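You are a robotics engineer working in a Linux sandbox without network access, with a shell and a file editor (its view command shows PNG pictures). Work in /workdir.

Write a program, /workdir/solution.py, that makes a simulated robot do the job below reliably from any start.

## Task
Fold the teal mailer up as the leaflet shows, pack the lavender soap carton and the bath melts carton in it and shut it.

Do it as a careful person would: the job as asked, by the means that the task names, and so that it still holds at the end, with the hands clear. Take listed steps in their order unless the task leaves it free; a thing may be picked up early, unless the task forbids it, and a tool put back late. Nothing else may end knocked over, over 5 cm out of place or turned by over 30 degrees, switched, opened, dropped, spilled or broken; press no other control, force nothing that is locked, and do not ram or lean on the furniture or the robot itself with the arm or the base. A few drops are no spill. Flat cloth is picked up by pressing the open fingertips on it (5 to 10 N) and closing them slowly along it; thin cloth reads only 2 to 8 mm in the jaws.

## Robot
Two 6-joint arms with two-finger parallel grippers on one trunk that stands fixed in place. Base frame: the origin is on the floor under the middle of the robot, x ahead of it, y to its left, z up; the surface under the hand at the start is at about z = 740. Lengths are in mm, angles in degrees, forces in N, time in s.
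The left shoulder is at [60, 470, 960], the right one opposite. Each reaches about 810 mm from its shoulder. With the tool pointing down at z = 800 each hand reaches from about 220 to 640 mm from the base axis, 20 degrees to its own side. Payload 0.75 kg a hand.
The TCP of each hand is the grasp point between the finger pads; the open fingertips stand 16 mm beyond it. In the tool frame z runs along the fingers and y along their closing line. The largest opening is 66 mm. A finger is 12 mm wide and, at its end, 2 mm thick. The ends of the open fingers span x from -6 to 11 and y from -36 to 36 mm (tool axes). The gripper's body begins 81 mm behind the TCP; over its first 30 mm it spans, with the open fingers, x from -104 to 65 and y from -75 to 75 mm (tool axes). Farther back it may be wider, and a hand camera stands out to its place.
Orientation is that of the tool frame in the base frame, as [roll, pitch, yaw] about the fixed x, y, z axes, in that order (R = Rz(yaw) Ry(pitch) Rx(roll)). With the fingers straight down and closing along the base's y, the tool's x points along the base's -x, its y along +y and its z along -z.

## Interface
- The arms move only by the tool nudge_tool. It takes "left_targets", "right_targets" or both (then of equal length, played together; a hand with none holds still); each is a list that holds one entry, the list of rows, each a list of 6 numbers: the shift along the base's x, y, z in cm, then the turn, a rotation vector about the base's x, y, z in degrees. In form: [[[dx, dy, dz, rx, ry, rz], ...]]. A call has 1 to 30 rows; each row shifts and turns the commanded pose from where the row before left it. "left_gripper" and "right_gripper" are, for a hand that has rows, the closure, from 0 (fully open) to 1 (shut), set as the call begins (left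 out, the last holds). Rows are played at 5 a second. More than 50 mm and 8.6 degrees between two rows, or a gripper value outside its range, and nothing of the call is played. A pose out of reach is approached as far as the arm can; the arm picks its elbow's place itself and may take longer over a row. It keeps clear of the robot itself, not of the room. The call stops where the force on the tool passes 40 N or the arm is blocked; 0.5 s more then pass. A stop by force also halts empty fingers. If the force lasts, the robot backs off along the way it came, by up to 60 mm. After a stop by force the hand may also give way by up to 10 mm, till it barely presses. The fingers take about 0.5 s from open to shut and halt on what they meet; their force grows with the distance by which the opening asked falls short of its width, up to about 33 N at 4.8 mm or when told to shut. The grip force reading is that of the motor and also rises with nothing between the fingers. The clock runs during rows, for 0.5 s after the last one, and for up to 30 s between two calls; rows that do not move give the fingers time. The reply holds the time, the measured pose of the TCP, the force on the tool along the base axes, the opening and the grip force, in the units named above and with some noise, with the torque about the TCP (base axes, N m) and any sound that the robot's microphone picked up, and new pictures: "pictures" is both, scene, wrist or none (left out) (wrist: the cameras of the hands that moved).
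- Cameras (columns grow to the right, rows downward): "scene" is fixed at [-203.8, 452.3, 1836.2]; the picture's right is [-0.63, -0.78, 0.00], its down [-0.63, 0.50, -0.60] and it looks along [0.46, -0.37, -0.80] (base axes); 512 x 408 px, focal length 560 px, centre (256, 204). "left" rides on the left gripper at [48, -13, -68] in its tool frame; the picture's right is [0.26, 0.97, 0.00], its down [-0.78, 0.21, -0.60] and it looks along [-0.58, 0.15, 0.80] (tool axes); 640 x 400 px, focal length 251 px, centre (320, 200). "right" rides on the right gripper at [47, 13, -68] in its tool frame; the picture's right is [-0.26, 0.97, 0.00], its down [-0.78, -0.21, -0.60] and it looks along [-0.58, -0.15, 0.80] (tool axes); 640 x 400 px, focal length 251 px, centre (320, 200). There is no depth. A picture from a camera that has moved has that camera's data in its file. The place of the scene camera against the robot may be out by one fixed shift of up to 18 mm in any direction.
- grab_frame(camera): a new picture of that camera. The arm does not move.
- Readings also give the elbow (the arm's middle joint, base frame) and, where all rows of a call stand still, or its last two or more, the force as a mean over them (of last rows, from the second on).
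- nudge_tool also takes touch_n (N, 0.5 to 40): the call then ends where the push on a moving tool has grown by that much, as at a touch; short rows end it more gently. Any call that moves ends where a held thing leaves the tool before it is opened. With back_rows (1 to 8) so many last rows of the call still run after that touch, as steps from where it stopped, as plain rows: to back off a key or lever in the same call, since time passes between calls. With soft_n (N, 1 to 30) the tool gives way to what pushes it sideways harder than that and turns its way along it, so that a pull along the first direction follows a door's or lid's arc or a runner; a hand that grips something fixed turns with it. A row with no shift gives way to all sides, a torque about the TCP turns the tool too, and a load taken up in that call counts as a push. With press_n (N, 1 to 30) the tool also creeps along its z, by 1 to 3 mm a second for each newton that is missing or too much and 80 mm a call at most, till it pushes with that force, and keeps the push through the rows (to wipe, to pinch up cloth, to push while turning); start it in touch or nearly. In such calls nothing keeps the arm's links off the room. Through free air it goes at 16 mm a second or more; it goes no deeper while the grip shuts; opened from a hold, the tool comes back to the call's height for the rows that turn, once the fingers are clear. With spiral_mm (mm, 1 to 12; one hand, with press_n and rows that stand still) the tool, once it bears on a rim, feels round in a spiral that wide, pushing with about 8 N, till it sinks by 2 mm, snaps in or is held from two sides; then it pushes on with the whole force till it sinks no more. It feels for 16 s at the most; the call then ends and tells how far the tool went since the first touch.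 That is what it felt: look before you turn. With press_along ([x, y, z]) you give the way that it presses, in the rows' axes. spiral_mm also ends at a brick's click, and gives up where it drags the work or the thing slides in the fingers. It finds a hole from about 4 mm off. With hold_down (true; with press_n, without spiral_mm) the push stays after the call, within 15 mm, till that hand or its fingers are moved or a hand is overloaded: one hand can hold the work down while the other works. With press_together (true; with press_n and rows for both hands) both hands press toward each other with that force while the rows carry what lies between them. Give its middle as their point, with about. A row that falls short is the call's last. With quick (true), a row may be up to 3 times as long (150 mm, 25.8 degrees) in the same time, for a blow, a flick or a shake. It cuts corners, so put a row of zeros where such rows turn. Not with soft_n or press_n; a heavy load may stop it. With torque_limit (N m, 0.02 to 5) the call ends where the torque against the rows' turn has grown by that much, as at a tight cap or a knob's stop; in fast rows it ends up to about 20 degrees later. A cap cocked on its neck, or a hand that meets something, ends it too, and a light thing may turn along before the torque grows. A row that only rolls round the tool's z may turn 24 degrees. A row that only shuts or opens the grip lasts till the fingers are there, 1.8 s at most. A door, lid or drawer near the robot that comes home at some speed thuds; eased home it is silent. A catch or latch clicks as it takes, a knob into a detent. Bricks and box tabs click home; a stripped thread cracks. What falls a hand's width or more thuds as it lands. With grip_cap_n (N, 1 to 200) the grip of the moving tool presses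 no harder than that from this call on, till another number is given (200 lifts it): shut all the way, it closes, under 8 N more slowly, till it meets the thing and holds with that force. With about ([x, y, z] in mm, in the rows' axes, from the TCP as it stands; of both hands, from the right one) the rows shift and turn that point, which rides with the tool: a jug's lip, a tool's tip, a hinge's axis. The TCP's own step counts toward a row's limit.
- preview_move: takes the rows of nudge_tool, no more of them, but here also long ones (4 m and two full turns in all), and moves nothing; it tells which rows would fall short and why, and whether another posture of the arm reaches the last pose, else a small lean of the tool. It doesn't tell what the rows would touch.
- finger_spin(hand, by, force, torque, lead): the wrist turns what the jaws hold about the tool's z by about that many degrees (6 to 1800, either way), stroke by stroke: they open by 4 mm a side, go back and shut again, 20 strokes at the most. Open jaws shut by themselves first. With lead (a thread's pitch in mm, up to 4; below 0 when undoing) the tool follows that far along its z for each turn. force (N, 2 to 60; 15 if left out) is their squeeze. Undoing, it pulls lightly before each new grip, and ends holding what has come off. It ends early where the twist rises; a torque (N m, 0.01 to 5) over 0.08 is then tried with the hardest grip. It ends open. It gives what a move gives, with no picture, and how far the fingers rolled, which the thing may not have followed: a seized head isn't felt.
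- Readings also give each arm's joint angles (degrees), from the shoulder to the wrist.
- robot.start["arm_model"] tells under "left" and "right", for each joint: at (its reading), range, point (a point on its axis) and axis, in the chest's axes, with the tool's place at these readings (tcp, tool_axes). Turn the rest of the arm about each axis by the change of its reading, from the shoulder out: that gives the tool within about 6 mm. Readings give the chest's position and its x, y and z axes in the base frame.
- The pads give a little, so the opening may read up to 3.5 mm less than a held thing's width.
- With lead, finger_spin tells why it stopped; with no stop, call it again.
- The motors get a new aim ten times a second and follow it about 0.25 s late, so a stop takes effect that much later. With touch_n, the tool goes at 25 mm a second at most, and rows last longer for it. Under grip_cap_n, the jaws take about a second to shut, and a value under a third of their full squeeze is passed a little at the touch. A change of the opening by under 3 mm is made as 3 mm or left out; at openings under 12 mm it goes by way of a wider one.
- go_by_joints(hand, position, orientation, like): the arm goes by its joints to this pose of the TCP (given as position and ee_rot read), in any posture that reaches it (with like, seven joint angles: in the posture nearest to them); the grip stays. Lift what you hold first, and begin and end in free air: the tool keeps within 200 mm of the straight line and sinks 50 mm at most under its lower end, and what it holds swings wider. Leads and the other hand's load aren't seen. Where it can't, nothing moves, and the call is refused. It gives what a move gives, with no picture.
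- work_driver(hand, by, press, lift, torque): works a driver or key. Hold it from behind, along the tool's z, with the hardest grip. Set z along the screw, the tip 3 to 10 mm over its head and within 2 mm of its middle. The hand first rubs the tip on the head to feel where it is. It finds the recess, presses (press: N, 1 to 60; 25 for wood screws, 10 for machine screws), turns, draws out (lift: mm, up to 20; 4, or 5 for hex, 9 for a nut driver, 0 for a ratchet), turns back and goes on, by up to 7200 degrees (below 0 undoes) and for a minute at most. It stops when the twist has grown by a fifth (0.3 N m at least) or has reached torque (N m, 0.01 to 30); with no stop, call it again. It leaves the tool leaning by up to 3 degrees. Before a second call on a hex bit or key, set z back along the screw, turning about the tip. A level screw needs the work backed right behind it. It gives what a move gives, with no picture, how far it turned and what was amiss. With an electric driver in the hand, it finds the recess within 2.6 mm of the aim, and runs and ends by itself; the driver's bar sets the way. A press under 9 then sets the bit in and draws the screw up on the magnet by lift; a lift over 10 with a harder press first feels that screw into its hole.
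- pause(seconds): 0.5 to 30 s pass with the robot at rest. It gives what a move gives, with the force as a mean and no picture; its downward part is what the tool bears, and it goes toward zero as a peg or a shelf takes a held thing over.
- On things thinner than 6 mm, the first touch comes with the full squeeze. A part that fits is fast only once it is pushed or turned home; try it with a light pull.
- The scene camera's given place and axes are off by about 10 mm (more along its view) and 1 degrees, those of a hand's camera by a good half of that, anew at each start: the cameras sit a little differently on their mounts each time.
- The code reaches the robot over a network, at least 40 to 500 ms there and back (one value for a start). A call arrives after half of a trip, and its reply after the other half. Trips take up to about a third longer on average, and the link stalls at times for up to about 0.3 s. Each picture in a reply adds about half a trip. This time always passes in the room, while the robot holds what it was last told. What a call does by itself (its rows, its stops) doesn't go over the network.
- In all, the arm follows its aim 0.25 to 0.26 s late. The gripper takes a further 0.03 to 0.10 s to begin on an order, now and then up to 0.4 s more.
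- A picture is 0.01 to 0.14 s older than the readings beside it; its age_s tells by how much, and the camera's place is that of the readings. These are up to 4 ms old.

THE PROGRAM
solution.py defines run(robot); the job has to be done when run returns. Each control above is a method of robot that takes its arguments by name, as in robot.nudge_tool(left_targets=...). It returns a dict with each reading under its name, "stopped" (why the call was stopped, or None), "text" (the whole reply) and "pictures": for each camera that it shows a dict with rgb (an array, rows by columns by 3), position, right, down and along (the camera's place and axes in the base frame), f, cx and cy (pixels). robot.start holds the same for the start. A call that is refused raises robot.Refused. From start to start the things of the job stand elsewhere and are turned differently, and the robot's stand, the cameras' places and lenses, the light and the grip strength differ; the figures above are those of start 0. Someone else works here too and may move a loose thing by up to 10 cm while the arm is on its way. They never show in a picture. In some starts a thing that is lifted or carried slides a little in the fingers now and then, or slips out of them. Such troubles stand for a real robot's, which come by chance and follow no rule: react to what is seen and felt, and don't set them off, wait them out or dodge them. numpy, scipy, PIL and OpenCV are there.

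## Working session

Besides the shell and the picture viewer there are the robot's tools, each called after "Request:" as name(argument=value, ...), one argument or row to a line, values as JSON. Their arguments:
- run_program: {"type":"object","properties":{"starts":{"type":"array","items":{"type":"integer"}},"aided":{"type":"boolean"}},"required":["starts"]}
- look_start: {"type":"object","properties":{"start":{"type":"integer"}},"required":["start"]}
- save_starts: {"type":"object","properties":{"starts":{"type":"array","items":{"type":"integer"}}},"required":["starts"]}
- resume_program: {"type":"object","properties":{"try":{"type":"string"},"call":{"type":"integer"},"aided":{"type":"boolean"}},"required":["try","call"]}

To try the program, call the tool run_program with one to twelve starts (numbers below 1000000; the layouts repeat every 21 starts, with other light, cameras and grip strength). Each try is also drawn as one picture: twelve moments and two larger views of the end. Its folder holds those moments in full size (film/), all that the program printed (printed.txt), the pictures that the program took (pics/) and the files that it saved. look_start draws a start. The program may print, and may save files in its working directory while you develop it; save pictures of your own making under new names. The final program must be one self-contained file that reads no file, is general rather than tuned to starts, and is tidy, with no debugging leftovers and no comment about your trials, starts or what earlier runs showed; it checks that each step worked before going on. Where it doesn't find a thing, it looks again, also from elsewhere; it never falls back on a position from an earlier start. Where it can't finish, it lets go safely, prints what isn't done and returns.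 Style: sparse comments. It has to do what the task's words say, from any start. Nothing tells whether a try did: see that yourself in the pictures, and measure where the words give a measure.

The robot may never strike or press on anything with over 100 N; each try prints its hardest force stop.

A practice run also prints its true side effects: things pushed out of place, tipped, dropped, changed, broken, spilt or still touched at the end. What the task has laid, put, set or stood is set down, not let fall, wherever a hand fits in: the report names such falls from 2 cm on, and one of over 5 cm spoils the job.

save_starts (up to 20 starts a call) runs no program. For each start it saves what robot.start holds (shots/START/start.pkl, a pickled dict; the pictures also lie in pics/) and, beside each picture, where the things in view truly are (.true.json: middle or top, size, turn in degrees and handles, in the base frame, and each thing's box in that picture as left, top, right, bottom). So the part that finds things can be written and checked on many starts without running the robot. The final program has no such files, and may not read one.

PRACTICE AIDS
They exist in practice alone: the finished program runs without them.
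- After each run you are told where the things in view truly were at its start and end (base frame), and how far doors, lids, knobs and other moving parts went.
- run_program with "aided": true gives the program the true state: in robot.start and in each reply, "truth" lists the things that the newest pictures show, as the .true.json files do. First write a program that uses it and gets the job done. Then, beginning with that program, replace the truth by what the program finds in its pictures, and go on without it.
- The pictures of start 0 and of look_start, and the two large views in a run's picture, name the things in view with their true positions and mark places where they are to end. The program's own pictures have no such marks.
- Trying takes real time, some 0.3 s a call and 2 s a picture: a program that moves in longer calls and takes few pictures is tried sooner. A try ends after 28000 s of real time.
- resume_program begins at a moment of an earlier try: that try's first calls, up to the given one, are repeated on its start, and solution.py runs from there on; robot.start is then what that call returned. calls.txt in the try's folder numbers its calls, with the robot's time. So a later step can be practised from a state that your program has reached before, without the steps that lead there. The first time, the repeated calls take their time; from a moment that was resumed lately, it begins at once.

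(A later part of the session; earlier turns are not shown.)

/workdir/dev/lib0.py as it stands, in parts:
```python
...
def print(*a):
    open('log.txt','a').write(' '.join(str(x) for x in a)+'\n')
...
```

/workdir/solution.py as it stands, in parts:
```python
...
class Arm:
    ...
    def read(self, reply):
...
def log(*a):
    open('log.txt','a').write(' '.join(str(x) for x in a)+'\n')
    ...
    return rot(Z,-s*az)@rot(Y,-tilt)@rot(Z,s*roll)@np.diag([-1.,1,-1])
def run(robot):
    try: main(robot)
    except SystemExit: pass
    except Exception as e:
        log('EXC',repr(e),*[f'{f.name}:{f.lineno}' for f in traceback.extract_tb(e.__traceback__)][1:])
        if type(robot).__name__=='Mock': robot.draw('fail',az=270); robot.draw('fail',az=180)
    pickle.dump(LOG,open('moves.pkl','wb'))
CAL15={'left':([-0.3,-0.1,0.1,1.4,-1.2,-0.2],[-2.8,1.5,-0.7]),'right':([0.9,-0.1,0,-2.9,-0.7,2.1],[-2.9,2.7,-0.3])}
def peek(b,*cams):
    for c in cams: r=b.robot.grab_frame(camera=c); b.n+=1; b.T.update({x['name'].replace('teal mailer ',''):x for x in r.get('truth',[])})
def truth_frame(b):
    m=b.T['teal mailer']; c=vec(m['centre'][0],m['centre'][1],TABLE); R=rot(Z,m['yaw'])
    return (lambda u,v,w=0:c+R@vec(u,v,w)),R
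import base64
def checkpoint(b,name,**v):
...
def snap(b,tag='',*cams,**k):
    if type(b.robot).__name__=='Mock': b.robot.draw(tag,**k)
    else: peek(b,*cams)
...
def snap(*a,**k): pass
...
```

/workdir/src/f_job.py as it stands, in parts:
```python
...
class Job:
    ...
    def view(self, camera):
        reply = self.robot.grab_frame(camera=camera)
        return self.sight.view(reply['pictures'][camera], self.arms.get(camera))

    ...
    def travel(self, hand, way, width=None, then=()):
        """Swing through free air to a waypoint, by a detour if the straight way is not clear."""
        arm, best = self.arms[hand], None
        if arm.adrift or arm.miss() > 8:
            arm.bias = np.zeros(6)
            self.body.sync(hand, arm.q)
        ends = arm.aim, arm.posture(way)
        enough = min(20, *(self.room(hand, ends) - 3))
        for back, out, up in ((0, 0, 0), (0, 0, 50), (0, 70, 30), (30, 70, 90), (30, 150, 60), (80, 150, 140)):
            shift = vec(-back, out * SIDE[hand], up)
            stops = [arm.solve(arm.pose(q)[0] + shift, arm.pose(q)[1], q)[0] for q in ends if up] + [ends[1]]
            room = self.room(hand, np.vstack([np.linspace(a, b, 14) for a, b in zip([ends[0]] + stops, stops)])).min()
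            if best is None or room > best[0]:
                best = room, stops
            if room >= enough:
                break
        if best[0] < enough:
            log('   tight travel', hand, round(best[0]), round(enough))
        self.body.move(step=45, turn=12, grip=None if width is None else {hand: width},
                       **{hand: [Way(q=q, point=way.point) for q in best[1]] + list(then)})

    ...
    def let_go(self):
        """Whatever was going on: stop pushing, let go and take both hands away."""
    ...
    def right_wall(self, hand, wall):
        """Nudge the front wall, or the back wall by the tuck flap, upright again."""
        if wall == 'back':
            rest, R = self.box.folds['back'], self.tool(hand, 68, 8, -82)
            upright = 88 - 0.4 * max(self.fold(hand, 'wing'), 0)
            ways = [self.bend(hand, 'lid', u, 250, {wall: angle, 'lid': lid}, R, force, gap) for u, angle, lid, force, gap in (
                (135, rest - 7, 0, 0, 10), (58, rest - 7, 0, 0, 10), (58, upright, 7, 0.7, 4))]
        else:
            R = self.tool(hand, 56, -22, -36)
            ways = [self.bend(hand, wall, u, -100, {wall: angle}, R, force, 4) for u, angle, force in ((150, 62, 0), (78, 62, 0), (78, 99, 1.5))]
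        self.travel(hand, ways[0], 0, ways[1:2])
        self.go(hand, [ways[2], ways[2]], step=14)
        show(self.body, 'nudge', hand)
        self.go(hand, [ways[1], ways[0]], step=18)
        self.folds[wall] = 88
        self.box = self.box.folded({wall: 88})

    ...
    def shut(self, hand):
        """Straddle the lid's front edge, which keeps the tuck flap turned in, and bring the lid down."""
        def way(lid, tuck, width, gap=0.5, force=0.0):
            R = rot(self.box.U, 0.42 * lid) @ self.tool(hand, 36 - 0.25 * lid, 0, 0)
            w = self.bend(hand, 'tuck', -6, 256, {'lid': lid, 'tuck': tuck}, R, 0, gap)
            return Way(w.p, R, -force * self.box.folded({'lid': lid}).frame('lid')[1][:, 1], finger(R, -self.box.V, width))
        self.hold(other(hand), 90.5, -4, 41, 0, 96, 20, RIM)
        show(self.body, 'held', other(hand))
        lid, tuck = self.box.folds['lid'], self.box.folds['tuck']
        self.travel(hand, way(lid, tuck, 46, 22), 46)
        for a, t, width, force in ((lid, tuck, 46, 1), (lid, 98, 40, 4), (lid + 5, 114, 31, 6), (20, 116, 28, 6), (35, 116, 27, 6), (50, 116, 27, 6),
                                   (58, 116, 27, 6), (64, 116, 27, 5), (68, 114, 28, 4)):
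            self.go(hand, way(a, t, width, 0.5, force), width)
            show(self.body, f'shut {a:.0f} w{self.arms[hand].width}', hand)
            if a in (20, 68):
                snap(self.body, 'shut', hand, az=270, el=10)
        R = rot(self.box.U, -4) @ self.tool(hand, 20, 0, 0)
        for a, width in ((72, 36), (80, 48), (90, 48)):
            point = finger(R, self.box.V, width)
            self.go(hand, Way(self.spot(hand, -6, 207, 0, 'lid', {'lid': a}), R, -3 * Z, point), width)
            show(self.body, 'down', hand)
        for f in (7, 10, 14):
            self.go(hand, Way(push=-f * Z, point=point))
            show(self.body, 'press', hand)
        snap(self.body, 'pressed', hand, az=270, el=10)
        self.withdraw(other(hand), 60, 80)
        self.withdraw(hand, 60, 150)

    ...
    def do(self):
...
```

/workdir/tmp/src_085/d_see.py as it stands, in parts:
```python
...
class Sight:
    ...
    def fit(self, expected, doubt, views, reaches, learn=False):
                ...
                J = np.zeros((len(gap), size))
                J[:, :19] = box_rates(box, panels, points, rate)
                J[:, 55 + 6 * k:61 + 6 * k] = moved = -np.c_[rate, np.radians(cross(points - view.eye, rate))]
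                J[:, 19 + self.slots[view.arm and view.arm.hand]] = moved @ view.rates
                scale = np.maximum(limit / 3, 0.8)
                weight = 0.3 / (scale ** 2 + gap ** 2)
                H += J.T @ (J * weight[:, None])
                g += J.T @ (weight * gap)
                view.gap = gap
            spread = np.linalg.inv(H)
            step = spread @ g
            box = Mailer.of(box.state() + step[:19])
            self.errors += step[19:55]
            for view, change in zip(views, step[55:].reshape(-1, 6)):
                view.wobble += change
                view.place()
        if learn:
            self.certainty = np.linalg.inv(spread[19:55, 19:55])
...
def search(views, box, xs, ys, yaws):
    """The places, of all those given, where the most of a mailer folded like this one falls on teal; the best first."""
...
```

Request:
resume_program(
  try="085_start1",
  call=380,
  aided=true,
)

```text
start 1: the program ran to its end; ended at 960 s after 96 calls; force stops 0; side effects: none; picture: runs/086_start1/film.png
truly, at the start (base frame, mm): teal mailer middle [375.0, 124.0, 741.0], turned -87.0 degrees; lavender soap carton middle [542.0, 460.0, 749.0], turned 20.0 degrees; teal mailer inside top [379.0, 124.0, 743.0], turned -87.0 degrees; bath melts carton middle [445.0, -170.0, 749.0], turned 129.0 degrees; teal mailer left wall top middle [366.0, 284.0, 741.0], turned to 0.0 degrees (shut 90.0, open 0.0); teal mailer left inner wall middle [364.0, 318.0, 741.0], turned to 0.0 degrees (shut 90.0, open 0.0); teal mailer left outer wall middle [368.0, 249.0, 741.0], turned to -0.0 degrees (shut 90.0, open 0.0); teal mailer left back ear middle [455.0, 244.0, 741.0], turned to 0.0 degrees (shut 90.0, open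 0.0); teal mailer left front ear middle [282.0, 234.0, 741.0], turned to -0.0 degrees (shut 90.0, open 0.0); teal mailer right front ear middle [295.0, 4.0, 741.0], turned to -0.0 degrees (shut 90.0, open 0.0); teal mailer right wall top middle [384.0, -35.0, 741.0], turned to 0.0 degrees (shut 90.0, open 0.0); teal mailer right outer wall middle [382.0, -1.0, 741.0], turned to -0.0 degrees (shut 90.0, open 0.0); teal mailer right inner wall middle [386.0, -70.0, 741.0], turned to 0.0 degrees (shut 90.0, open 0.0); teal mailer left lid wing middle [544.0, 239.0, 741.0], turned to 0.0 degrees (shut 90.0, open 0.0); teal mailer back wall middle [463.0, 129.0, 741.0], turned to -0.0 degrees (shut 90.0, open 0.0); teal mailer front wall middle [287.0, 119.0, 741.0], turned to 0.0 degrees (shut 90.0, open 0.0)
truly, at the end (base frame, mm): teal mailer middle [408.0, 0.0, 741.0], turned -88.0 degrees; lavender soap carton middle [355.0, 431.0, 749.0], turned 130.0 degrees; teal mailer inside top [412.0, 0.0, 743.0], turned -88.0 degrees; bath melts carton middle [353.0, -410.0, 749.0], turned 50.0 degrees; teal mailer left lid wing middle [462.0, 107.0, 860.0], turned to 0.0 degrees (shut 90.0, open 0.0); teal mailer right lid wing middle [471.0, -103.0, 860.0], turned to 0.4 degrees (shut 90.0, open 0.0); teal mailer tuck flap middle [466.0, 2.0, 942.0], turned to 1.2 degrees (shut 90.0, open 0.0); teal mailer right wall top middle [412.0, -90.0, 805.0], turned to 89.6 degrees (shut 90.0, open 0.0); teal mailer right outer wall middle [412.0, -94.0, 773.0], turned to 89.5 degrees (shut 90.0, open 0.0); teal mailer right inner wall middle [412.0, -87.0, 774.0], turned to 89.7 degrees (shut 90.0, open 0.0); teal mailer left front ear middle [372.0, 91.0, 772.0], turned to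 83.7 degrees (shut 90.0, open 0.0); teal mailer lid middle [467.0, 2.0, 859.0], turned to 1.2 degrees (shut 90.0, open 0.0); teal mailer left back ear middle [437.0, 94.0, 772.0], turned to 83.5 degrees (shut 90.0, open 0.0); teal mailer left inner wall middle [400.0, 194.0, 742.0], turned to 0.1 degrees (shut 90.0, open 0.0); teal mailer left wall top middle [402.0, 160.0, 742.0], turned to -0.1 degrees (shut 90.0, open 0.0); teal mailer left outer wall middle [403.0, 125.0, 742.0], turned to 0.0 degrees (shut 90.0, open 0.0)
truly, parts that move: teal mailer left wall top turns from 90 (shut) to 0 (open) degrees: 0 at the start, -0.1 to 0.4 on the way, -0.1 at the end; teal mailer left inner wall turns from 90 (shut) to 0 (open) degrees: 0 at the start, 0 to 0.1 on the way, 0.1 at the end; teal mailer left outer wall turns from 90 (shut) to 0 (open) degrees: -0 at the start, -0 to 1 on the way, 0 at the end; teal mailer left back ear turns from 90 (shut) to 0 (open) degrees: 0 at the start, -39.9 to 142.9 on the way, 83.5 at the end; teal mailer left front ear turns from 90 (shut) to 0 (open) degrees: -0 at the start, -44.5 to 143 on the way, 83.7 at the end; teal mailer right front ear turns from 90 (shut) to 0 (open) degrees: -0 at the start, -44.5 to 144.4 on the way, 89.5 at the end; teal mailer right wall top turns from 90 (shut) to 0 (open) degrees: 0 at the start, -0.1 to 98.3 on the way, 89.6 at the end; teal mailer right outer wall turns from 90 (shut) to 0 (open) degrees: -0 at the start, -0 to 90.4 on the way, 89.5 at the end
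```

Request:
resume_program(
  try="085_start10",
  call=417,
  aided=true,
)

```text
start 10: the program ran to its end; ended at 956 s after 91 calls; force stops 0; side effects: none; picture: runs/087_start10/film.png
truly, at the start (base frame, mm): teal mailer middle [305.0, 35.0, 741.0], turned -127.0 degrees; lavender soap carton middle [542.0, 227.0, 749.0], turned 121.0 degrees; teal mailer inside top [309.0, 33.0, 743.0], turned -127.0 degrees; bath melts carton middle [310.0, -218.0, 749.0], turned -154.0 degrees; teal mailer left wall top middle [402.0, 162.0, 741.0], turned to 0.0 degrees (shut 90.0, open 0.0); teal mailer left outer wall middle [381.0, 134.0, 741.0], turned to -0.0 degrees (shut 90.0, open 0.0); teal mailer left inner wall middle [423.0, 189.0, 741.0], turned to 0.0 degrees (shut 90.0, open 0.0); teal mailer left front ear middle [306.0, 179.0, 741.0], turned to -0.0 degrees (shut 90.0, open 0.0); teal mailer left back ear middle [444.0, 74.0, 741.0], turned to 0.0 degrees (shut 90.0, open 0.0); teal mailer right back ear middle [305.0, -109.0, 741.0], turned to 0.0 degrees (shut 90.0, open 0.0); teal mailer right lid wing middle [381.0, -155.0, 741.0], turned to 0.0 degrees (shut 90.0, open 0.0); teal mailer front wall middle [236.0, 88.0, 741.0], turned to 0.0 degrees (shut 90.0, open 0.0); teal mailer back wall middle [376.0, -18.0, 741.0], turned to -0.0 degrees (shut 90.0, open 0.0); teal mailer right outer wall middle [230.0, -64.0, 741.0], turned to -0.0 degrees (shut 90.0, open 0.0); teal mailer lid middle [444.0, -71.0, 741.0], turned to -0.0 degrees (shut 90.0, open 0.0); teal mailer right wall top middle [209.0, -92.0, 741.0], turned to 0.0 degrees (shut 90.0, open 0.0)
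truly, at the end (base frame, mm): teal mailer middle [411.0, -2.0, 741.0], turned -87.0 degrees; lavender soap carton middle [353.0, 411.0, 749.0], turned 130.0 degrees; teal mailer inside top [415.0, -2.0, 743.0], turned -87.0 degrees; bath melts carton middle [347.0, -410.0, 749.0], turned -130.0 degrees; teal mailer left lid wing middle [465.0, 106.0, 860.0], turned to 0.0 degrees (shut 90.0, open 0.0); teal mailer right lid wing middle [474.0, -104.0, 860.0], turned to 0.4 degrees (shut 90.0, open 0.0); teal mailer tuck flap middle [470.0, 1.0, 942.0], turned to 1.1 degrees (shut 90.0, open 0.0); teal mailer right wall top middle [415.0, -92.0, 804.0], turned to 91.6 degrees (shut 90.0, open 0.0); teal mailer left front ear middle [374.0, 89.0, 773.0], turned to 82.6 degrees (shut 90.0, open 0.0); teal mailer right outer wall middle [415.0, -95.0, 773.0], turned to 89.5 degrees (shut 90.0, open 0.0); teal mailer right inner wall middle [415.0, -88.0, 773.0], turned to 87.8 degrees (shut 90.0, open 0.0); teal mailer lid middle [470.0, 1.0, 859.0], turned to 1.3 degrees (shut 90.0, open 0.0); teal mailer left back ear middle [439.0, 93.0, 772.0], turned to 82.6 degrees (shut 90.0, open 0.0); teal mailer left inner wall middle [402.0, 192.0, 742.0], turned to 0.1 degrees (shut 90.0, open 0.0); teal mailer right back ear middle [447.0, -91.0, 772.0], turned to 89.5 degrees (shut 90.0, open 0.0); teal mailer left wall top middle [403.0, 158.0, 742.0], turned to -0.1 degrees (shut 90.0, open 0.0)
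truly, parts that move: teal mailer left wall top turns from 90 (shut) to 0 (open) degrees: 0 at the start, -0.1 to 0.6 on the way, -0.1 at the end; teal mailer left outer wall turns from 90 (shut) to 0 (open) degrees: -0 at the start, -1.7 to 0.9 on the way, 0.1 at the end; teal mailer left inner wall turns from 90 (shut) to 0 (open) degrees: 0 at the start, 0 to 1 on the way, 0.1 at the end; teal mailer left front ear turns from 90 (shut) to 0 (open) degrees: -0 at the start, -25 to 141.1 on the way, 82.6 at the end; teal mailer left back ear turns from 90 (shut) to 0 (open) degrees: 0 at the start, -36.8 to 141.3 on the way, 82.6 at the end; teal mailer right back ear turns from 90 (shut) to 0 (open) degrees: 0 at the start, -36.8 to 142.3 on the way, 89.5 at the end; teal mailer right lid wing turns from 90 (shut) to 0 (open) degrees: 0 at the start, 0 to 5.8 on the way, 0.4 at the end; teal mailer front wall turns from 90 (shut) to 0 (open) degrees: 0 at the start, 0 to 147.2 on the way, 88 at the end
```

```bash
cd /workdir && for d in runs/086* runs/087*; do echo $d; grep -E "nudge|loc|over|roll|let go|EXC|TROU|up r" $d/log.txt | cut -c1-150; done
```

```text
runs/086_start1
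   loc 0 [ 0.1 -0.1 -0.4] 38 mis 0,0 F=90(80)
#392 810s nudge r:e-3,-2,-6 F-4,-2,-2 | 409,-1 -88.0  BW=71 FW=92 LBE=84 LFE=84 RBE=82 RFE=85 
   loc 1 [-0.4 -1.8 -0. ] 37 mis 2,0 RT=4(1) RI=17
#414 854s up r:e1,2,2 F-2,-1,1 | 410,0 -87.0   
#415 855s up r:e1,-1,0 F3,-1,-3 | 410,0 -87.0  ROW=8 
#416 856s up r:e0,-2,-1 F4,1,-4 | 410,0 -87.0  RIW=22 ROW=24 RWT=4 
#417 857s up r:e0,-3,-2 F0,-1,-3 | 410,0 -87.0  FW=89 ROW=42 
#418 859s up r:e0,0,2 F0,-2,-2 | 410,0 -87.0  RFE=87 ROW=64 
#419 860s up r:e-1,0,2 F-1,-2,0 | 410,0 -87.0  RBE=88 RFE=89 ROW=85 
#421 865s let go r:e0,2,1 F0,0,1 | 410,0 -87.0  RBE=82 RFE=85 RIW=19 ROW=43 
   loc 2 [-0.  -1.5 -0. ] 31 mis 1,0 RO=42(43)
#428 882s nudge r:e-4,2,-2 F4,2,-1 | 410,0 -87.0  BW=92 L=3 RBE=88 
#431 893s over r:e-1,1,3 F-2,-3,1 | 410,0 -87.0  BW=89 RFE=88 RIW=23 ROW=73 RWT=3 
#432 895s over r:e-2,2,3 F-2,-4,2 | 410,0 -87.0  RBE=90 RFE=90 ROW=90 
#433 896s over r:e-2,2,1 F-1,-5,4 | 410,0 -87.0  RIW=35 RWT=13 
#434 897s over r:e-2,2,1 F-2,-3,6 | 410,0 -87.0  RIW=39 RWT=38 
#435 898s over r:e-2,0,-2 F0,-1,6 | 410,0 -87.0  RWT=61 
#436 899s roll 108 w29.3 r:e-2,-5,-3 F-2,-2,7 | 410,0 -87.0  RIW=36 ROW=87 RWT=90 
#437 900s roll 122 w26.6 r:e-1,-5,-1 F-3,-1,5 | 410,0 -87.0  RWT=98 
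#438 902s roll 134 w30.7 r:e1,-2,2 F-2,-3,3 | 410,0 -87.0   
#439 903s roll 143 w37.0 r:e2,-1,4 F-2,-1,3 | 410,0 -87.0  RIW=42 
#440 904s roll 150 w37.0 r:e2,0,5 F-2,-1,4 | 410,0 -87.0  RIW=48 
   loc 3 [ 1.  -1.   0.4] 50 mis 1,1,0 RO=91(90) RT=90(90) RI=90(90)
#476 959s == roll the right side wall  | 408,0 -88.0  LBE=84 LFE=84 RBE=90 RFE=90 RIW=90 ROW=90 RWT=90 
runs/087_start10
   loc 0 [-0.2  0.2  0. ] 45 mis 1,1 F=90(78)
#429 816s nudge r:e-4,1,-2 F-7,-5,2 | 410,-3 -88.0  BW=69 FW=92 LBE=83 LFE=83 RBE=83 RFE=82 
   loc 1 [ 0.7  0.3 -0. ] 45 mis 2,0 RT=4 RI=15
#450 857s up r:e0,0,0 F-3,-2,1 | 411,-2 -87.0   
#451 858s up r:e2,-3,-1 F4,0,-3 | 411,-2 -87.0  RIW=20 ROW=7 
#452 859s up r:e2,-3,-2 F3,0,-3 | 411,-2 -87.0  RIW=22 ROW=22 RWT=4 
#453 861s up r:e2,-4,-3 F0,-2,-3 | 411,-2 -87.0  ROW=41 
#454 862s up r:e2,-3,-1 F-1,-1,-2 | 411,-2 -87.0  FW=85 RFE=85 ROW=62 
#455 863s up r:e1,0,0 F-2,-2,1 | 411,-2 -87.0  RBE=88 RFE=89 ROW=86 
#457 868s let go r:e0,-2,1 F1,0,1 | 411,-2 -87.0  RBE=83 RFE=82 RIW=18 
   loc 2 [ 0.5  0.5 -0. ] 43 mis 2,1 RO=43(43)
#464 884s nudge r:e-1,0,-3 F5,2,0 | 411,-2 -87.0  BW=92 L=2 RBE=88 
#468 897s over r:e1,0,0 F-3,-2,1 | 411,-2 -87.0  BW=88 FW=83 RFE=86 RIW=22 ROW=73 RWT=4 
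#469 898s over r:e1,1,1 F-2,-4,1 | 411,-2 -87.0  RBE=90 RFE=90 ROW=90 
#470 900s over r:e1,0,0 F-1,-7,4 | 411,-2 -87.0  RIW=32 RWT=14 
#471 900s over r:e1,0,-1 F-2,-4,7 | 411,-2 -87.0  RIW=37 RWT=42 
#472 901s over r:e1,-1,-2 F-1,-2,7 | 411,-2 -87.0  RWT=63 
#473 902s roll 108 w29.3 r:e1,-3,1 F-4,-2,11 | 411,-2 -87.0  RFE=101 RIW=35 RWT=78 
#474 904s roll 122 w27.0 r:e3,-3,0 F-2,-1,8 | 411,-2 -87.0  FW=85 RFE=91 RIW=39 RWT=94 
#475 905s roll 134 w31.2 r:e5,-3,1 F-3,-2,4 | 411,-2 -87.0  RFE=89 RIW=41 ROW=88 RWT=95 
#476 906s roll 143 w37.2 r:e5,-2,1 F-2,-3,4 | 411,-2 -87.0  RIW=48 
#477 907s roll 150 w37.2 r:e3,-1,2 F-2,-1,2 | 411,-2 -87.0  RIW=52 RWT=97 
   loc 3 [0.6 0.2 0.2] 64 mis 2,2,1 RO=91(90) RT=90(92) RI=90(88)
#508 955s == roll the right side wall  | 411,-2 -87.0  LBE=83 LFE=83 RBE=90 RFE=90 RIW=88 ROW=90 RWT=92 
```

```bash
cd /workdir && python3 - <<'E'
p='src/f_job.py'; s=open(p).read()
s=s.replace("upright = 88 - 0.4","upright = 86 - 0.4")
s=s.replace("""        if best[0] < enough:
            log('   tight travel', hand, round(best[0]), round(enough))
""","""        if best[0] < enough: log('   tight travel', hand, round(best[0]), round(enough))  # dev
""")
s=s.replace("""            if a in (20, 68):
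                snap(self.body, 'shut', hand, az=270, el=10)
""","")
import re
s=re.sub(r'\n +snap\(.*','',s)
s+='''

def run(robot):
    job = Job(robot)
    try:
        job.do()
        print('The mailer is folded up, packed and shut.')
    except (Failed, robot.Refused) as error:
        print(f'Not done: {job.task} ({error}), and the steps after it.')
        try:
            job.let_go()
        except (Failed, robot.Refused) as error:
            print(f'The hands could not be taken clear ({error}).')
'''
open(p,'w').write(s)
p='src/d_see.py'; s=open(p).read()
s=s.replace("                view.gap = gap\n","                view.gap = gap  # dev\n")
open(p,'w').write(s)
E
cat > dev/final.py <<'E'
# final.py [out]: builds the clean, self-contained program from src
import sys,glob,re,ast
head='"""Fold the teal mailer up, pack the two cartons in it and shut it."""\n'
src=head+''.join(open(f).read() for f in sorted(glob.glob('/workdir/src/*.py')))
src=''.join(l for l in src.splitlines(True) if not re.match(r'\s*(show|snap|log|record|checkpoint|cheat)\(',l) and not l.rstrip().endswith('# dev'))
tree=ast.parse(src)
assert not re.search(r'\b(show|snap|log|record|checkpoint|cheat|ints|truth|open)\(',src)
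names={n.id for n in ast.walk(tree) if isinstance(n,ast.Name) and isinstance(n.ctx,ast.Load)}|{n.attr for n in ast.walk(tree) if isinstance(n,ast.Attribute) and isinstance(n.ctx,ast.Load)}
for f in ast.walk(tree):
    if isinstance(f,ast.FunctionDef):
        if f.name not in names and f.name not in('run','__init__'): print('unused function',f.name)
        used={n.id for n in ast.walk(f) if isinstance(n,ast.Name) and isinstance(n.ctx,ast.Load)}
        for n in {n.id for n in ast.walk(f) if isinstance(n,ast.Name) and isinstance(n.ctx,ast.Store)}|{a.arg for a in f.args.args}:
            if n not in used and n not in('_','self'): print('unused',f.name,n)
    if isinstance(f,(ast.Name,ast.Attribute)) and isinstance(f.ctx,ast.Store):
        n=f.id if isinstance(f,ast.Name) else f.attr
        if n not in names and n!='_': print('never read',n)
open(sys.argv[1] if len(sys.argv)>1 else '/workdir/solution.py','w').write(src); print(len(src.splitlines()),'lines, widest',max(map(len,src.splitlines())))
E
python3 dev/final.py tmp/final.py; python3 dev/plan.py
```

```text
1546 lines, widest 151
```

Request:
run_program(
  starts=[0,11,12,13,14,15,16,17,18,19,20],
  aided=true,
)

```text
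start 0: the program ran to its end; ended at 1536 s after 730 calls; force stops 0; side effects: none; picture: runs/088_start0/film.png
truly, at the start (base frame, mm): teal mailer middle [256.0, 21.0, 741.0], turned -76.0 degrees; lavender soap carton middle [407.0, 252.0, 749.0], turned 133.0 degrees; teal mailer inside top [260.0, 22.0, 743.0], turned -76.0 degrees; bath melts carton middle [447.0, -205.0, 749.0], turned -151.0 degrees; teal mailer left lid wing middle [399.0, 166.0, 741.0], turned to 0.0 degrees (shut 90.0, open 0.0); teal mailer left back ear middle [311.0, 154.0, 741.0], turned to 0.0 degrees (shut 90.0, open 0.0); teal mailer lid middle [425.0, 64.0, 741.0], turned to -0.0 degrees (shut 90.0, open 0.0); teal mailer left wall top middle [216.0, 176.0, 741.0], turned to 0.0 degrees (shut 90.0, open 0.0); teal mailer left outer wall middle [225.0, 142.0, 741.0], turned to -0.0 degrees (shut 90.0, open 0.0); teal mailer back wall middle [341.0, 43.0, 741.0], turned to -0.0 degrees (shut 90.0, open 0.0); teal mailer left inner wall middle [208.0, 209.0, 741.0], turned to 0.0 degrees (shut 90.0, open 0.0); teal mailer right wall top middle [295.0, -134.0, 741.0], turned to 0.0 degrees (shut 90.0, open 0.0); teal mailer right inner wall middle [303.0, -167.0, 741.0], turned to 0.0 degrees (shut 90.0, open 0.0); teal mailer tuck flap middle [505.0, 84.0, 741.0], turned to -0.0 degrees (shut 90.0, open 0.0); teal mailer right outer wall middle [286.0, -100.0, 741.0], turned to -0.0 degrees (shut 90.0, open 0.0); teal mailer right back ear middle [368.0, -69.0, 741.0], turned to 0.0 degrees (shut 90.0, open 0.0)
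truly, at the end (base frame, mm): teal mailer right wall top middle [410.0, -104.0, 805.0], turned to 90.2 degrees (shut 90.0, open 0.0); teal mailer left wall top middle [413.0, 77.0, 804.0], turned to 93.4 degrees (shut 90.0, open 0.0); teal mailer right lid wing middle [411.0, -92.0, 779.0], turned to 97.9 degrees (shut 90.0, open 0.0); teal mailer right outer wall middle [410.0, -107.0, 773.0], turned to 89.6 degrees (shut 90.0, open 0.0); teal mailer right inner wall middle [410.0, -100.0, 774.0], turned to 89.2 degrees (shut 90.0, open 0.0); teal mailer left outer wall middle [413.0, 80.0, 773.0], turned to 89.6 degrees (shut 90.0, open 0.0); teal mailer left lid wing middle [414.0, 65.0, 779.0], turned to 99.4 degrees (shut 90.0, open 0.0); teal mailer left inner wall middle [413.0, 73.0, 773.0], turned to 85.9 degrees (shut 90.0, open 0.0); teal mailer lid middle [412.0, -13.0, 802.0], turned to 91.2 degrees (shut 90.0, open 0.0); teal mailer front wall middle [355.0, -12.0, 773.0], turned to 89.2 degrees (shut 90.0, open 0.0); teal mailer tuck flap middle [358.0, -12.0, 772.0], turned to 88.4 degrees (shut 90.0, open 0.0); teal mailer back wall middle [468.0, -14.0, 773.0], turned to 91.2 degrees (shut 90.0, open 0.0)
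truly, parts that move: teal mailer left lid wing turns from 90 (shut) to 0 (open) degrees: 0 at the start, 0 to 167.5 on the way, 99.4 at the end; teal mailer left back ear turns from 90 (shut) to 0 (open) degrees: 0 at the start, -38.6 to 144.9 on the way, 89.5 at the end; teal mailer lid turns from 90 (shut) to 0 (open) degrees: -0 at the start, -4.6 to 91.2 on the way, 91.2 at the end; teal mailer left wall top turns from 90 (shut) to 0 (open) degrees: 0 at the start, -0.1 to 98.4 on the way, 93.4 at the end; teal mailer left outer wall turns from 90 (shut) to 0 (open) degrees: -0 at the start, -0 to 90.4 on the way, 89.6 at the end; teal mailer back wall turns from 90 (shut) to 0 (open) degrees: -0 at the start, -0 to 151.1 on the way, 91.2 at the end; teal mailer left inner wall turns from 90 (shut) to 0 (open) degrees: 0 at the start, 0 to 108.1 on the way, 85.9 at the end; teal mailer right wall top turns from 90 (shut) to 0 (open) degrees: 0 at the start, -0.1 to 98.3 on the way, 90.2 at the end

start 11: the program ran to its end; ended at 1566 s after 791 calls; force stops 0; side effects: none; picture: runs/088_start11/film.png
truly, at the start (base frame, mm): teal mailer middle [346.0, -169.0, 741.0], turned -109.0 degrees; lavender soap carton middle [397.0, 188.0, 749.0], turned -5.0 degrees; teal mailer inside top [350.0, -170.0, 743.0], turned -109.0 degrees; bath melts carton middle [397.0, -433.0, 749.0], turned 5.0 degrees; teal mailer left front ear middle [301.0, -32.0, 741.0], turned to -0.0 degrees (shut 90.0, open 0.0); teal mailer left outer wall middle [386.0, -51.0, 741.0], turned to -0.0 degrees (shut 90.0, open 0.0); teal mailer left wall top middle [398.0, -18.0, 741.0], turned to 0.0 degrees (shut 90.0, open 0.0); teal mailer left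 inner wall middle [409.0, 15.0, 741.0], turned to 0.0 degrees (shut 90.0, open 0.0); teal mailer front wall middle [263.0, -140.0, 741.0], turned to 0.0 degrees (shut 90.0, open 0.0); teal mailer left back ear middle [465.0, -88.0, 741.0], turned to 0.0 degrees (shut 90.0, open 0.0); teal mailer back wall middle [429.0, -198.0, 741.0], turned to -0.0 degrees (shut 90.0, open 0.0); teal mailer right front ear middle [226.0, -249.0, 741.0], turned to -0.0 degrees (shut 90.0, open 0.0); teal mailer right inner wall middle [282.0, -352.0, 741.0], turned to 0.0 degrees (shut 90.0, open 0.0); teal mailer right wall top middle [294.0, -320.0, 741.0], turned to 0.0 degrees (shut 90.0, open 0.0); teal mailer right back ear middle [390.0, -306.0, 741.0], turned to 0.0 degrees (shut 90.0, open 0.0); teal mailer right outer wall middle [305.0, -287.0, 741.0], turned to -0.0 degrees (shut 90.0, open 0.0)
truly, at the end (base frame, mm): teal mailer left wall top middle [406.0, 87.0, 804.0], turned to 92.4 degrees (shut 90.0, open 0.0); teal mailer right wall top middle [419.0, -93.0, 804.0], turned to 92.9 degrees (shut 90.0, open 0.0); teal mailer left outer wall middle [406.0, 90.0, 773.0], turned to 89.6 degrees (shut 90.0, open 0.0); teal mailer left lid wing middle [408.0, 75.0, 779.0], turned to 99.3 degrees (shut 90.0, open 0.0); teal mailer left inner wall middle [406.0, 83.0, 773.0], turned to 87.0 degrees (shut 90.0, open 0.0); teal mailer right outer wall middle [419.0, -97.0, 773.0], turned to 89.6 degrees (shut 90.0, open 0.0); teal mailer right lid wing middle [419.0, -81.0, 779.0], turned to 98.7 degrees (shut 90.0, open 0.0); teal mailer right inner wall middle [419.0, -89.0, 773.0], turned to 86.4 degrees (shut 90.0, open 0.0); teal mailer lid middle [413.0, -3.0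, 802.0], turned to 91.2 degrees (shut 90.0, open 0.0); teal mailer front wall middle [356.0, -7.0, 773.0], turned to 89.2 degrees (shut 90.0, open 0.0); teal mailer tuck flap middle [359.0, -7.0, 772.0], turned to 88.4 degrees (shut 90.0, open 0.0); teal mailer back wall middle [468.0, 1.0, 773.0], turned to 91.2 degrees (shut 90.0, open 0.0); mailer leaflet middle [741.0, -199.0, 873.0], turned -108.0 degrees
truly, parts that move: teal mailer left front ear turns from 90 (shut) to 0 (open) degrees: -0 at the start, -34.7 to 144.3 on the way, 89.5 at the end; teal mailer left outer wall turns from 90 (shut) to 0 (open) degrees: -0 at the start, -1.7 to 90.4 on the way, 89.6 at the end; teal mailer left wall top turns from 90 (shut) to 0 (open) degrees: 0 at the start, -2.1 to 98 on the way, 92.4 at the end; teal mailer left inner wall turns from 90 (shut) to 0 (open) degrees: 0 at the start, 0 to 110.1 on the way, 87 at the end; teal mailer front wall turns from 90 (shut) to 0 (open) degrees: 0 at the start, 0 to 150.2 on the way, 89.2 at the end; teal mailer left back ear turns from 90 (shut) to 0 (open) degrees: 0 at the start, -59.1 to 144 on the way, 89.5 at the end; teal mailer back wall turns from 90 (shut) to 0 (open) degrees: -0 at the start, -0 to 156.8 on the way, 91.2 at the end; teal mailer right front ear turns from 90 (shut) to 0 (open) degrees: -0 at the start, -34.7 to 146 on the way, 89.5 at the end

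start 12: the program ran to its end; ended at 1438 s after 770 calls; force stops 0; side effects: none; picture: runs/088_start12/film.png
truly, at the start (base frame, mm): teal mailer middle [328.0, -29.0, 741.0], turned -66.0 degrees; lavender soap carton middle [345.0, 297.0, 749.0], turned -80.0 degrees; teal mailer inside top [331.0, -28.0, 743.0], turned -66.0 degrees; bath melts carton middle [418.0, -393.0, 749.0], turned 52.0 degrees; teal mailer right inner wall middle [407.0, -207.0, 741.0], turned to 0.0 degrees (shut 90.0, open 0.0); teal mailer right wall top middle [393.0, -175.0, 741.0], turned to 0.0 degrees (shut 90.0, open 0.0); teal mailer right outer wall middle [378.0, -144.0, 741.0], turned to -0.0 degrees (shut 90.0, open 0.0); teal mailer right front ear middle [295.0, -170.0, 741.0], turned to -0.0 degrees (shut 90.0, open 0.0); teal mailer right back ear middle [454.0, -99.0, 741.0], turned to 0.0 degrees (shut 90.0, open 0.0); teal mailer left outer wall middle [277.0, 85.0, 741.0], turned to -0.0 degrees (shut 90.0, open 0.0); teal mailer left wall top middle [263.0, 117.0, 741.0], turned to 0.0 degrees (shut 90.0, open 0.0); teal mailer left inner wall middle [249.0, 148.0, 741.0], turned to 0.0 degrees (shut 90.0, open 0.0); teal mailer left back ear middle [360.0, 111.0, 741.0], turned to 0.0 degrees (shut 90.0, open 0.0); teal mailer left front ear middle [202.0, 40.0, 741.0], turned to -0.0 degrees (shut 90.0, open 0.0); teal mailer back wall middle [408.0, 6.0, 741.0], turned to -0.0 degrees (shut 90.0, open 0.0); teal mailer front wall middle [247.0, -65.0, 741.0], turned to 0.0 degrees (shut 90.0, open 0.0)
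truly, at the end (base frame, mm): teal mailer left wall top middle [398.0, 84.0, 805.0], turned to 86.0 degrees (shut 90.0, open 0.0); teal mailer right wall top middle [415.0, -95.0, 805.0], turned to 90.0 degrees (shut 90.0, open 0.0); teal mailer left outer wall middle [397.0, 88.0, 773.0], turned to 89.6 degrees (shut 90.0, open 0.0); teal mailer right lid wing middle [415.0, -84.0, 779.0], turned to 98.2 degrees (shut 90.0, open 0.0); teal mailer right outer wall middle [415.0, -99.0, 773.0], turned to 89.6 degrees (shut 90.0, open 0.0); teal mailer left lid wing middle [400.0, 74.0, 779.0], turned to 96.5 degrees (shut 90.0, open 0.0); teal mailer left inner wall middle [398.0, 81.0, 774.0], turned to 93.3 degrees (shut 90.0, open 0.0); teal mailer right inner wall middle [415.0, -91.0, 774.0], turned to 89.4 degrees (shut 90.0, open 0.0); teal mailer lid middle [407.0, -5.0, 802.0], turned to 91.2 degrees (shut 90.0, open 0.0); teal mailer front wall middle [350.0, -11.0, 773.0], turned to 89.2 degrees (shut 90.0, open 0.0); teal mailer tuck flap middle [353.0, -11.0, 772.0], turned to 88.4 degrees (shut 90.0, open 0.0); teal mailer back wall middle [462.0, 0.0, 773.0], turned to 91.2 degrees (shut 90.0, open 0.0); mailer leaflet middle [732.0, -58.0, 873.0], turned -79.0 degrees
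truly, parts that move: teal mailer right inner wall turns from 90 (shut) to 0 (open) degrees: 0 at the start, 0 to 110.4 on the way, 89.4 at the end; teal mailer right wall top turns from 90 (shut) to 0 (open) degrees: 0 at the start, -0.9 to 98 on the way, 90 at the end; teal mailer right outer wall turns from 90 (shut) to 0 (open) degrees: -0 at the start, -0 to 90.4 on the way, 89.6 at the end; teal mailer right front ear turns from 90 (shut) to 0 (open) degrees: -0 at the start, -34 to 143 on the way, 89.5 at the end; teal mailer right back ear turns from 90 (shut) to 0 (open) degrees: 0 at the start, -46.9 to 141.6 on the way, 89.5 at the end; teal mailer left outer wall turns from 90 (shut) to 0 (open) degrees: -0 at the start, -0 to 90.4 on the way, 89.6 at the end; teal mailer left wall top turns from 90 (shut) to 0 (open) degrees: 0 at the start, -0.1 to 98.6 on the way, 86 at the end; teal mailer left inner wall turns from 90 (shut) to 0 (open) degrees: 0 at the start, 0 to 109.2 on the way, 93.3 at the end

start 13: the program ran to its end; ended at 1348 s after 733 calls; force stops 0; side effects: none; picture: runs/088_start13/film.png
truly, at the start (base frame, mm): teal mailer middle [323.0, 162.0, 741.0], turned -89.0 degrees; lavender soap carton middle [576.0, 294.0, 749.0], turned 135.0 degrees; teal mailer inside top [327.0, 162.0, 743.0], turned -89.0 degrees; bath melts carton middle [495.0, -261.0, 749.0], turned 167.0 degrees; teal mailer left inner wall middle [320.0, 356.0, 741.0], turned to -0.0 degrees (shut 90.0, open 0.0); teal mailer left wall top middle [320.0, 322.0, 741.0], turned to -0.0 degrees (shut 90.0, open 0.0); teal mailer left back ear middle [408.0, 279.0, 742.0], turned to 0.0 degrees (shut 90.0, open 0.0); teal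 mailer left outer wall middle [321.0, 287.0, 741.0], turned to -0.0 degrees (shut 90.0, open 0.0); teal mailer right inner wall middle [326.0, -32.0, 741.0], turned to 0.0 degrees (shut 90.0, open 0.0); teal mailer right wall top middle [325.0, 2.0, 741.0], turned to 0.0 degrees (shut 90.0, open 0.0); teal mailer right outer wall middle [325.0, 37.0, 741.0], turned to 0.0 degrees (shut 90.0, open 0.0); teal mailer right front ear middle [238.0, 46.0, 741.0], turned to -0.0 degrees (shut 90.0, open 0.0); teal mailer left lid wing middle [496.0, 270.0, 741.0], turned to -0.0 degrees (shut 90.0, open 0.0); teal mailer left front ear middle [234.0, 276.0, 741.0], turned to -0.0 degrees (shut 90.0, open 0.0); teal mailer right back ear middle [411.0, 49.0, 741.0], turned to -0.0 degrees (shut 90.0, open 0.0); teal mailer back wall middle [411.0, 164.0, 741.0], turned to 0.0 degrees (shut 90.0, open 0.0)
truly, at the end (base frame, mm): teal mailer right wall top middle [400.0, -97.0, 804.0], turned to 92.6 degrees (shut 90.0, open 0.0); teal mailer left wall top middle [396.0, 84.0, 804.0], turned to 93.6 degrees (shut 90.0, open 0.0); teal mailer right lid wing middle [401.0, -85.0, 779.0], turned to 99.7 degrees (shut 90.0, open 0.0); teal mailer right outer wall middle [400.0, -100.0, 773.0], turned to 89.6 degrees (shut 90.0, open 0.0); teal mailer right inner wall middle [400.0, -93.0, 773.0], turned to 86.8 degrees (shut 90.0, open 0.0); teal mailer left outer wall middle [396.0, 87.0, 773.0], turned to 89.6 degrees (shut 90.0, open 0.0); teal mailer left lid wing middle [397.0, 72.0, 779.0], turned to 99.2 degrees (shut 90.0, open 0.0); teal mailer left inner wall middle [396.0, 80.0, 773.0], turned to 85.7 degrees (shut 90.0, open 0.0); teal mailer lid middle [398.0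, -7.0, 802.0], turned to 91.4 degrees (shut 90.0, open 0.0); teal mailer front wall middle [341.0, -8.0, 773.0], turned to 89.3 degrees (shut 90.0, open 0.0); teal mailer tuck flap middle [344.0, -8.0, 772.0], turned to 88.1 degrees (shut 90.0, open 0.0); teal mailer back wall middle [454.0, -5.0, 773.0], turned to 91.0 degrees (shut 90.0, open 0.0)
truly, parts that move: teal mailer left inner wall turns from 90 (shut) to 0 (open) degrees: -0 at the start, -0 to 99.6 on the way, 85.7 at the end; teal mailer left wall top turns from 90 (shut) to 0 (open) degrees: -0 at the start, -0.1 to 98.4 on the way, 93.6 at the end; teal mailer left back ear turns from 90 (shut) to 0 (open) degrees: 0 at the start, -36.5 to 140.8 on the way, 89.5 at the end; teal mailer left outer wall turns from 90 (shut) to 0 (open) degrees: -0 at the start, -1.6 to 90.4 on the way, 89.6 at the end; teal mailer right inner wall turns from 90 (shut) to 0 (open) degrees: 0 at the start, 0 to 109.6 on the way, 86.8 at the end; teal mailer right wall top turns from 90 (shut) to 0 (open) degrees: 0 at the start, -0.1 to 98.3 on the way, 92.6 at the end; teal mailer right outer wall turns from 90 (shut) to 0 (open) degrees: 0 at the start, 0 to 90.4 on the way, 89.6 at the end; teal mailer right front ear turns from 90 (shut) to 0 (open) degrees: -0 at the start, -30 to 141.6 on the way, 89.5 at the end

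start 14: the program ran to its end; ended at 1501 s after 718 calls; force stops 0; side effects: none; picture: runs/088_start14/film.png
truly, at the start (base frame, mm): teal mailer middle [308.0, -130.0, 741.0], turned -101.0 degrees; lavender soap carton middle [420.0, 263.0, 749.0], turned 120.0 degrees; teal mailer inside top [312.0, -130.0, 743.0], turned -101.0 degrees; bath melts carton middle [417.0, -412.0, 749.0], turned 115.0 degrees; teal mailer right outer wall middle [283.0, -252.0, 741.0], turned to -0.0 degrees (shut 90.0, open 0.0); teal mailer right back ear middle [370.0, -259.0, 741.0], turned to 0.0 degrees (shut 90.0, open 0.0); teal mailer right wall top middle [277.0, -286.0, 741.0], turned to 0.0 degrees (shut 90.0, open 0.0); teal mailer right inner wall middle [270.0, -320.0, 741.0], turned to 0.0 degrees (shut 90.0, open 0.0); teal mailer left front ear middle [246.0, 0.0, 741.0], turned to -0.0 degrees (shut 90.0, open 0.0); teal mailer left outer wall middle [332.0, -7.0, 741.0], turned to -0.0 degrees (shut 90.0, open 0.0); teal mailer left wall top middle [339.0, 27.0, 741.0], turned to 0.0 degrees (shut 90.0, open 0.0); teal mailer left inner wall middle [346.0, 61.0, 741.0], turned to 0.0 degrees (shut 90.0, open 0.0); teal mailer right front ear middle [200.0, -225.0, 741.0], turned to -0.0 degrees (shut 90.0, open 0.0); teal mailer right lid wing middle [459.0, -267.0, 741.0], turned to 0.0 degrees (shut 90.0, open 0.0); teal mailer back wall middle [394.0, -147.0, 741.0], turned to -0.0 degrees (shut 90.0, open 0.0); teal mailer left back ear middle [415.0, -34.0, 741.0], turned to 0.0 degrees (shut 90.0, open 0.0)
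truly, at the end (base frame, mm): teal mailer right wall top middle [405.0, -95.0, 805.0], turned to 89.3 degrees (shut 90.0, open 0.0); teal mailer left wall top middle [397.0, 86.0, 804.0], turned to 92.9 degrees (shut 90.0, open 0.0); teal mailer right lid wing middle [405.0, -83.0, 779.0], turned to 99.7 degrees (shut 90.0, open 0.0); teal mailer right outer wall middle [405.0, -98.0, 773.0], turned to 89.6 degrees (shut 90.0, open 0.0); teal mailer right inner wall middle [404.0, -91.0, 774.0], turned to 90.0 degrees (shut 90.0, open 0.0); teal mailer left outer wall middle [397.0, 89.0, 773.0], turned to 89.6 degrees (shut 90.0, open 0.0); teal mailer left lid wing middle [399.0, 73.0, 779.0], turned to 100.4 degrees (shut 90.0, open 0.0); teal mailer left inner wall middle [397.0, 82.0, 773.0], turned to 86.5 degrees (shut 90.0, open 0.0); teal mailer lid middle [401.0, -5.0, 802.0], turned to 91.2 degrees (shut 90.0, open 0.0); teal mailer front wall middle [344.0, -7.0, 773.0], turned to 89.2 degrees (shut 90.0, open 0.0); teal mailer tuck flap middle [347.0, -7.0, 772.0], turned to 88.4 degrees (shut 90.0, open 0.0); teal mailer back wall middle [457.0, -2.0, 773.0], turned to 91.2 degrees (shut 90.0, open 0.0)
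truly, parts that move: teal mailer right outer wall turns from 90 (shut) to 0 (open) degrees: -0 at the start, -0 to 90.4 on the way, 89.6 at the end; teal mailer right back ear turns from 90 (shut) to 0 (open) degrees: 0 at the start, -35.6 to 138.6 on the way, 89.5 at the end; teal mailer right wall top turns from 90 (shut) to 0 (open) degrees: 0 at the start, -0.1 to 98.7 on the way, 89.3 at the end; teal mailer right inner wall turns from 90 (shut) to 0 (open) degrees: 0 at the start, 0 to 107.1 on the way, 90 at the end; teal mailer left front ear turns from 90 (shut) to 0 (open) degrees: -0 at the start, -33.3 to 143.6 on the way, 89.5 at the end; teal mailer left outer wall turns from 90 (shut) to 0 (open) degrees: -0 at the start, -0 to 90.4 on the way, 89.6 at the end; teal mailer left wall top turns from 90 (shut) to 0 (open) degrees: 0 at the start, -0.1 to 98.4 on the way, 92.9 at the end; teal mailer left inner wall turns from 90 (shut) to 0 (open) degrees: 0 at the start, 0 to 109.4 on the way, 86.5 at the end

start 15: the program ran to its end; ended at 1296 s after 689 calls; force stops 0; side effects: none; picture: runs/088_start15/film.png
truly, at the start (base frame, mm): teal mailer middle [348.0, 19.0, 741.0], turned -96.0 degrees; lavender soap carton middle [535.0, 204.0, 749.0], turned 55.0 degrees; teal mailer inside top [352.0, 19.0, 743.0], turned -96.0 degrees; bath melts carton middle [442.0, -269.0, 749.0], turned -25.0 degrees; teal mailer right inner wall middle [327.0, -174.0, 741.0], turned to 0.0 degrees (shut 90.0, open 0.0); teal mailer right wall top middle [330.0, -140.0, 741.0], turned to 0.0 degrees (shut 90.0, open 0.0); teal mailer right outer wall middle [334.0, -105.0, 741.0], turned to -0.0 degrees (shut 90.0, open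 0.0); teal mailer right front ear middle [249.0, -86.0, 741.0], turned to -0.0 degrees (shut 90.0, open 0.0); teal mailer right back ear middle [422.0, -105.0, 741.0], turned to 0.0 degrees (shut 90.0, open 0.0); teal mailer front wall middle [261.0, 29.0, 741.0], turned to 0.0 degrees (shut 90.0, open 0.0); teal mailer right lid wing middle [510.0, -105.0, 741.0], turned to 0.0 degrees (shut 90.0, open 0.0); teal mailer back wall middle [436.0, 9.0, 741.0], turned to -0.0 degrees (shut 90.0, open 0.0); teal mailer lid middle [521.0, 0.0, 741.0], turned to -0.0 degrees (shut 90.0, open 0.0); teal mailer left front ear middle [275.0, 143.0, 741.0], turned to -0.0 degrees (shut 90.0, open 0.0); teal mailer left outer wall middle [362.0, 143.0, 741.0], turned to -0.0 degrees (shut 90.0, open 0.0)
truly, at the end (base frame, mm): teal mailer right wall top middle [403.0, -93.0, 805.0], turned to 88.4 degrees (shut 90.0, open 0.0); teal mailer left wall top middle [396.0, 87.0, 804.0], turned to 92.9 degrees (shut 90.0, open 0.0); teal mailer right outer wall middle [403.0, -96.0, 773.0], turned to 89.6 degrees (shut 90.0, open 0.0); teal mailer right lid wing middle [403.0, -81.0, 779.0], turned to 99.8 degrees (shut 90.0, open 0.0); teal mailer right inner wall middle [403.0, -89.0, 774.0], turned to 90.9 degrees (shut 90.0, open 0.0); teal mailer left outer wall middle [396.0, 91.0, 773.0], turned to 89.6 degrees (shut 90.0, open 0.0); teal mailer left lid wing middle [398.0, 76.0, 779.0], turned to 97.9 degrees (shut 90.0, open 0.0); teal mailer left inner wall middle [396.0, 84.0, 773.0], turned to 86.4 degrees (shut 90.0, open 0.0); teal mailer lid middle [400.0, -3.0, 802.0], turned to 91.5 degrees (shut 90.0, open 0.0); teal mailer front wall middle [343.0, -5.0,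 773.0], turned to 89.3 degrees (shut 90.0, open 0.0); teal mailer tuck flap middle [346.0, -5.0, 772.0], turned to 88.1 degrees (shut 90.0, open 0.0); teal mailer back wall middle [456.0, -1.0, 773.0], turned to 90.9 degrees (shut 90.0, open 0.0)
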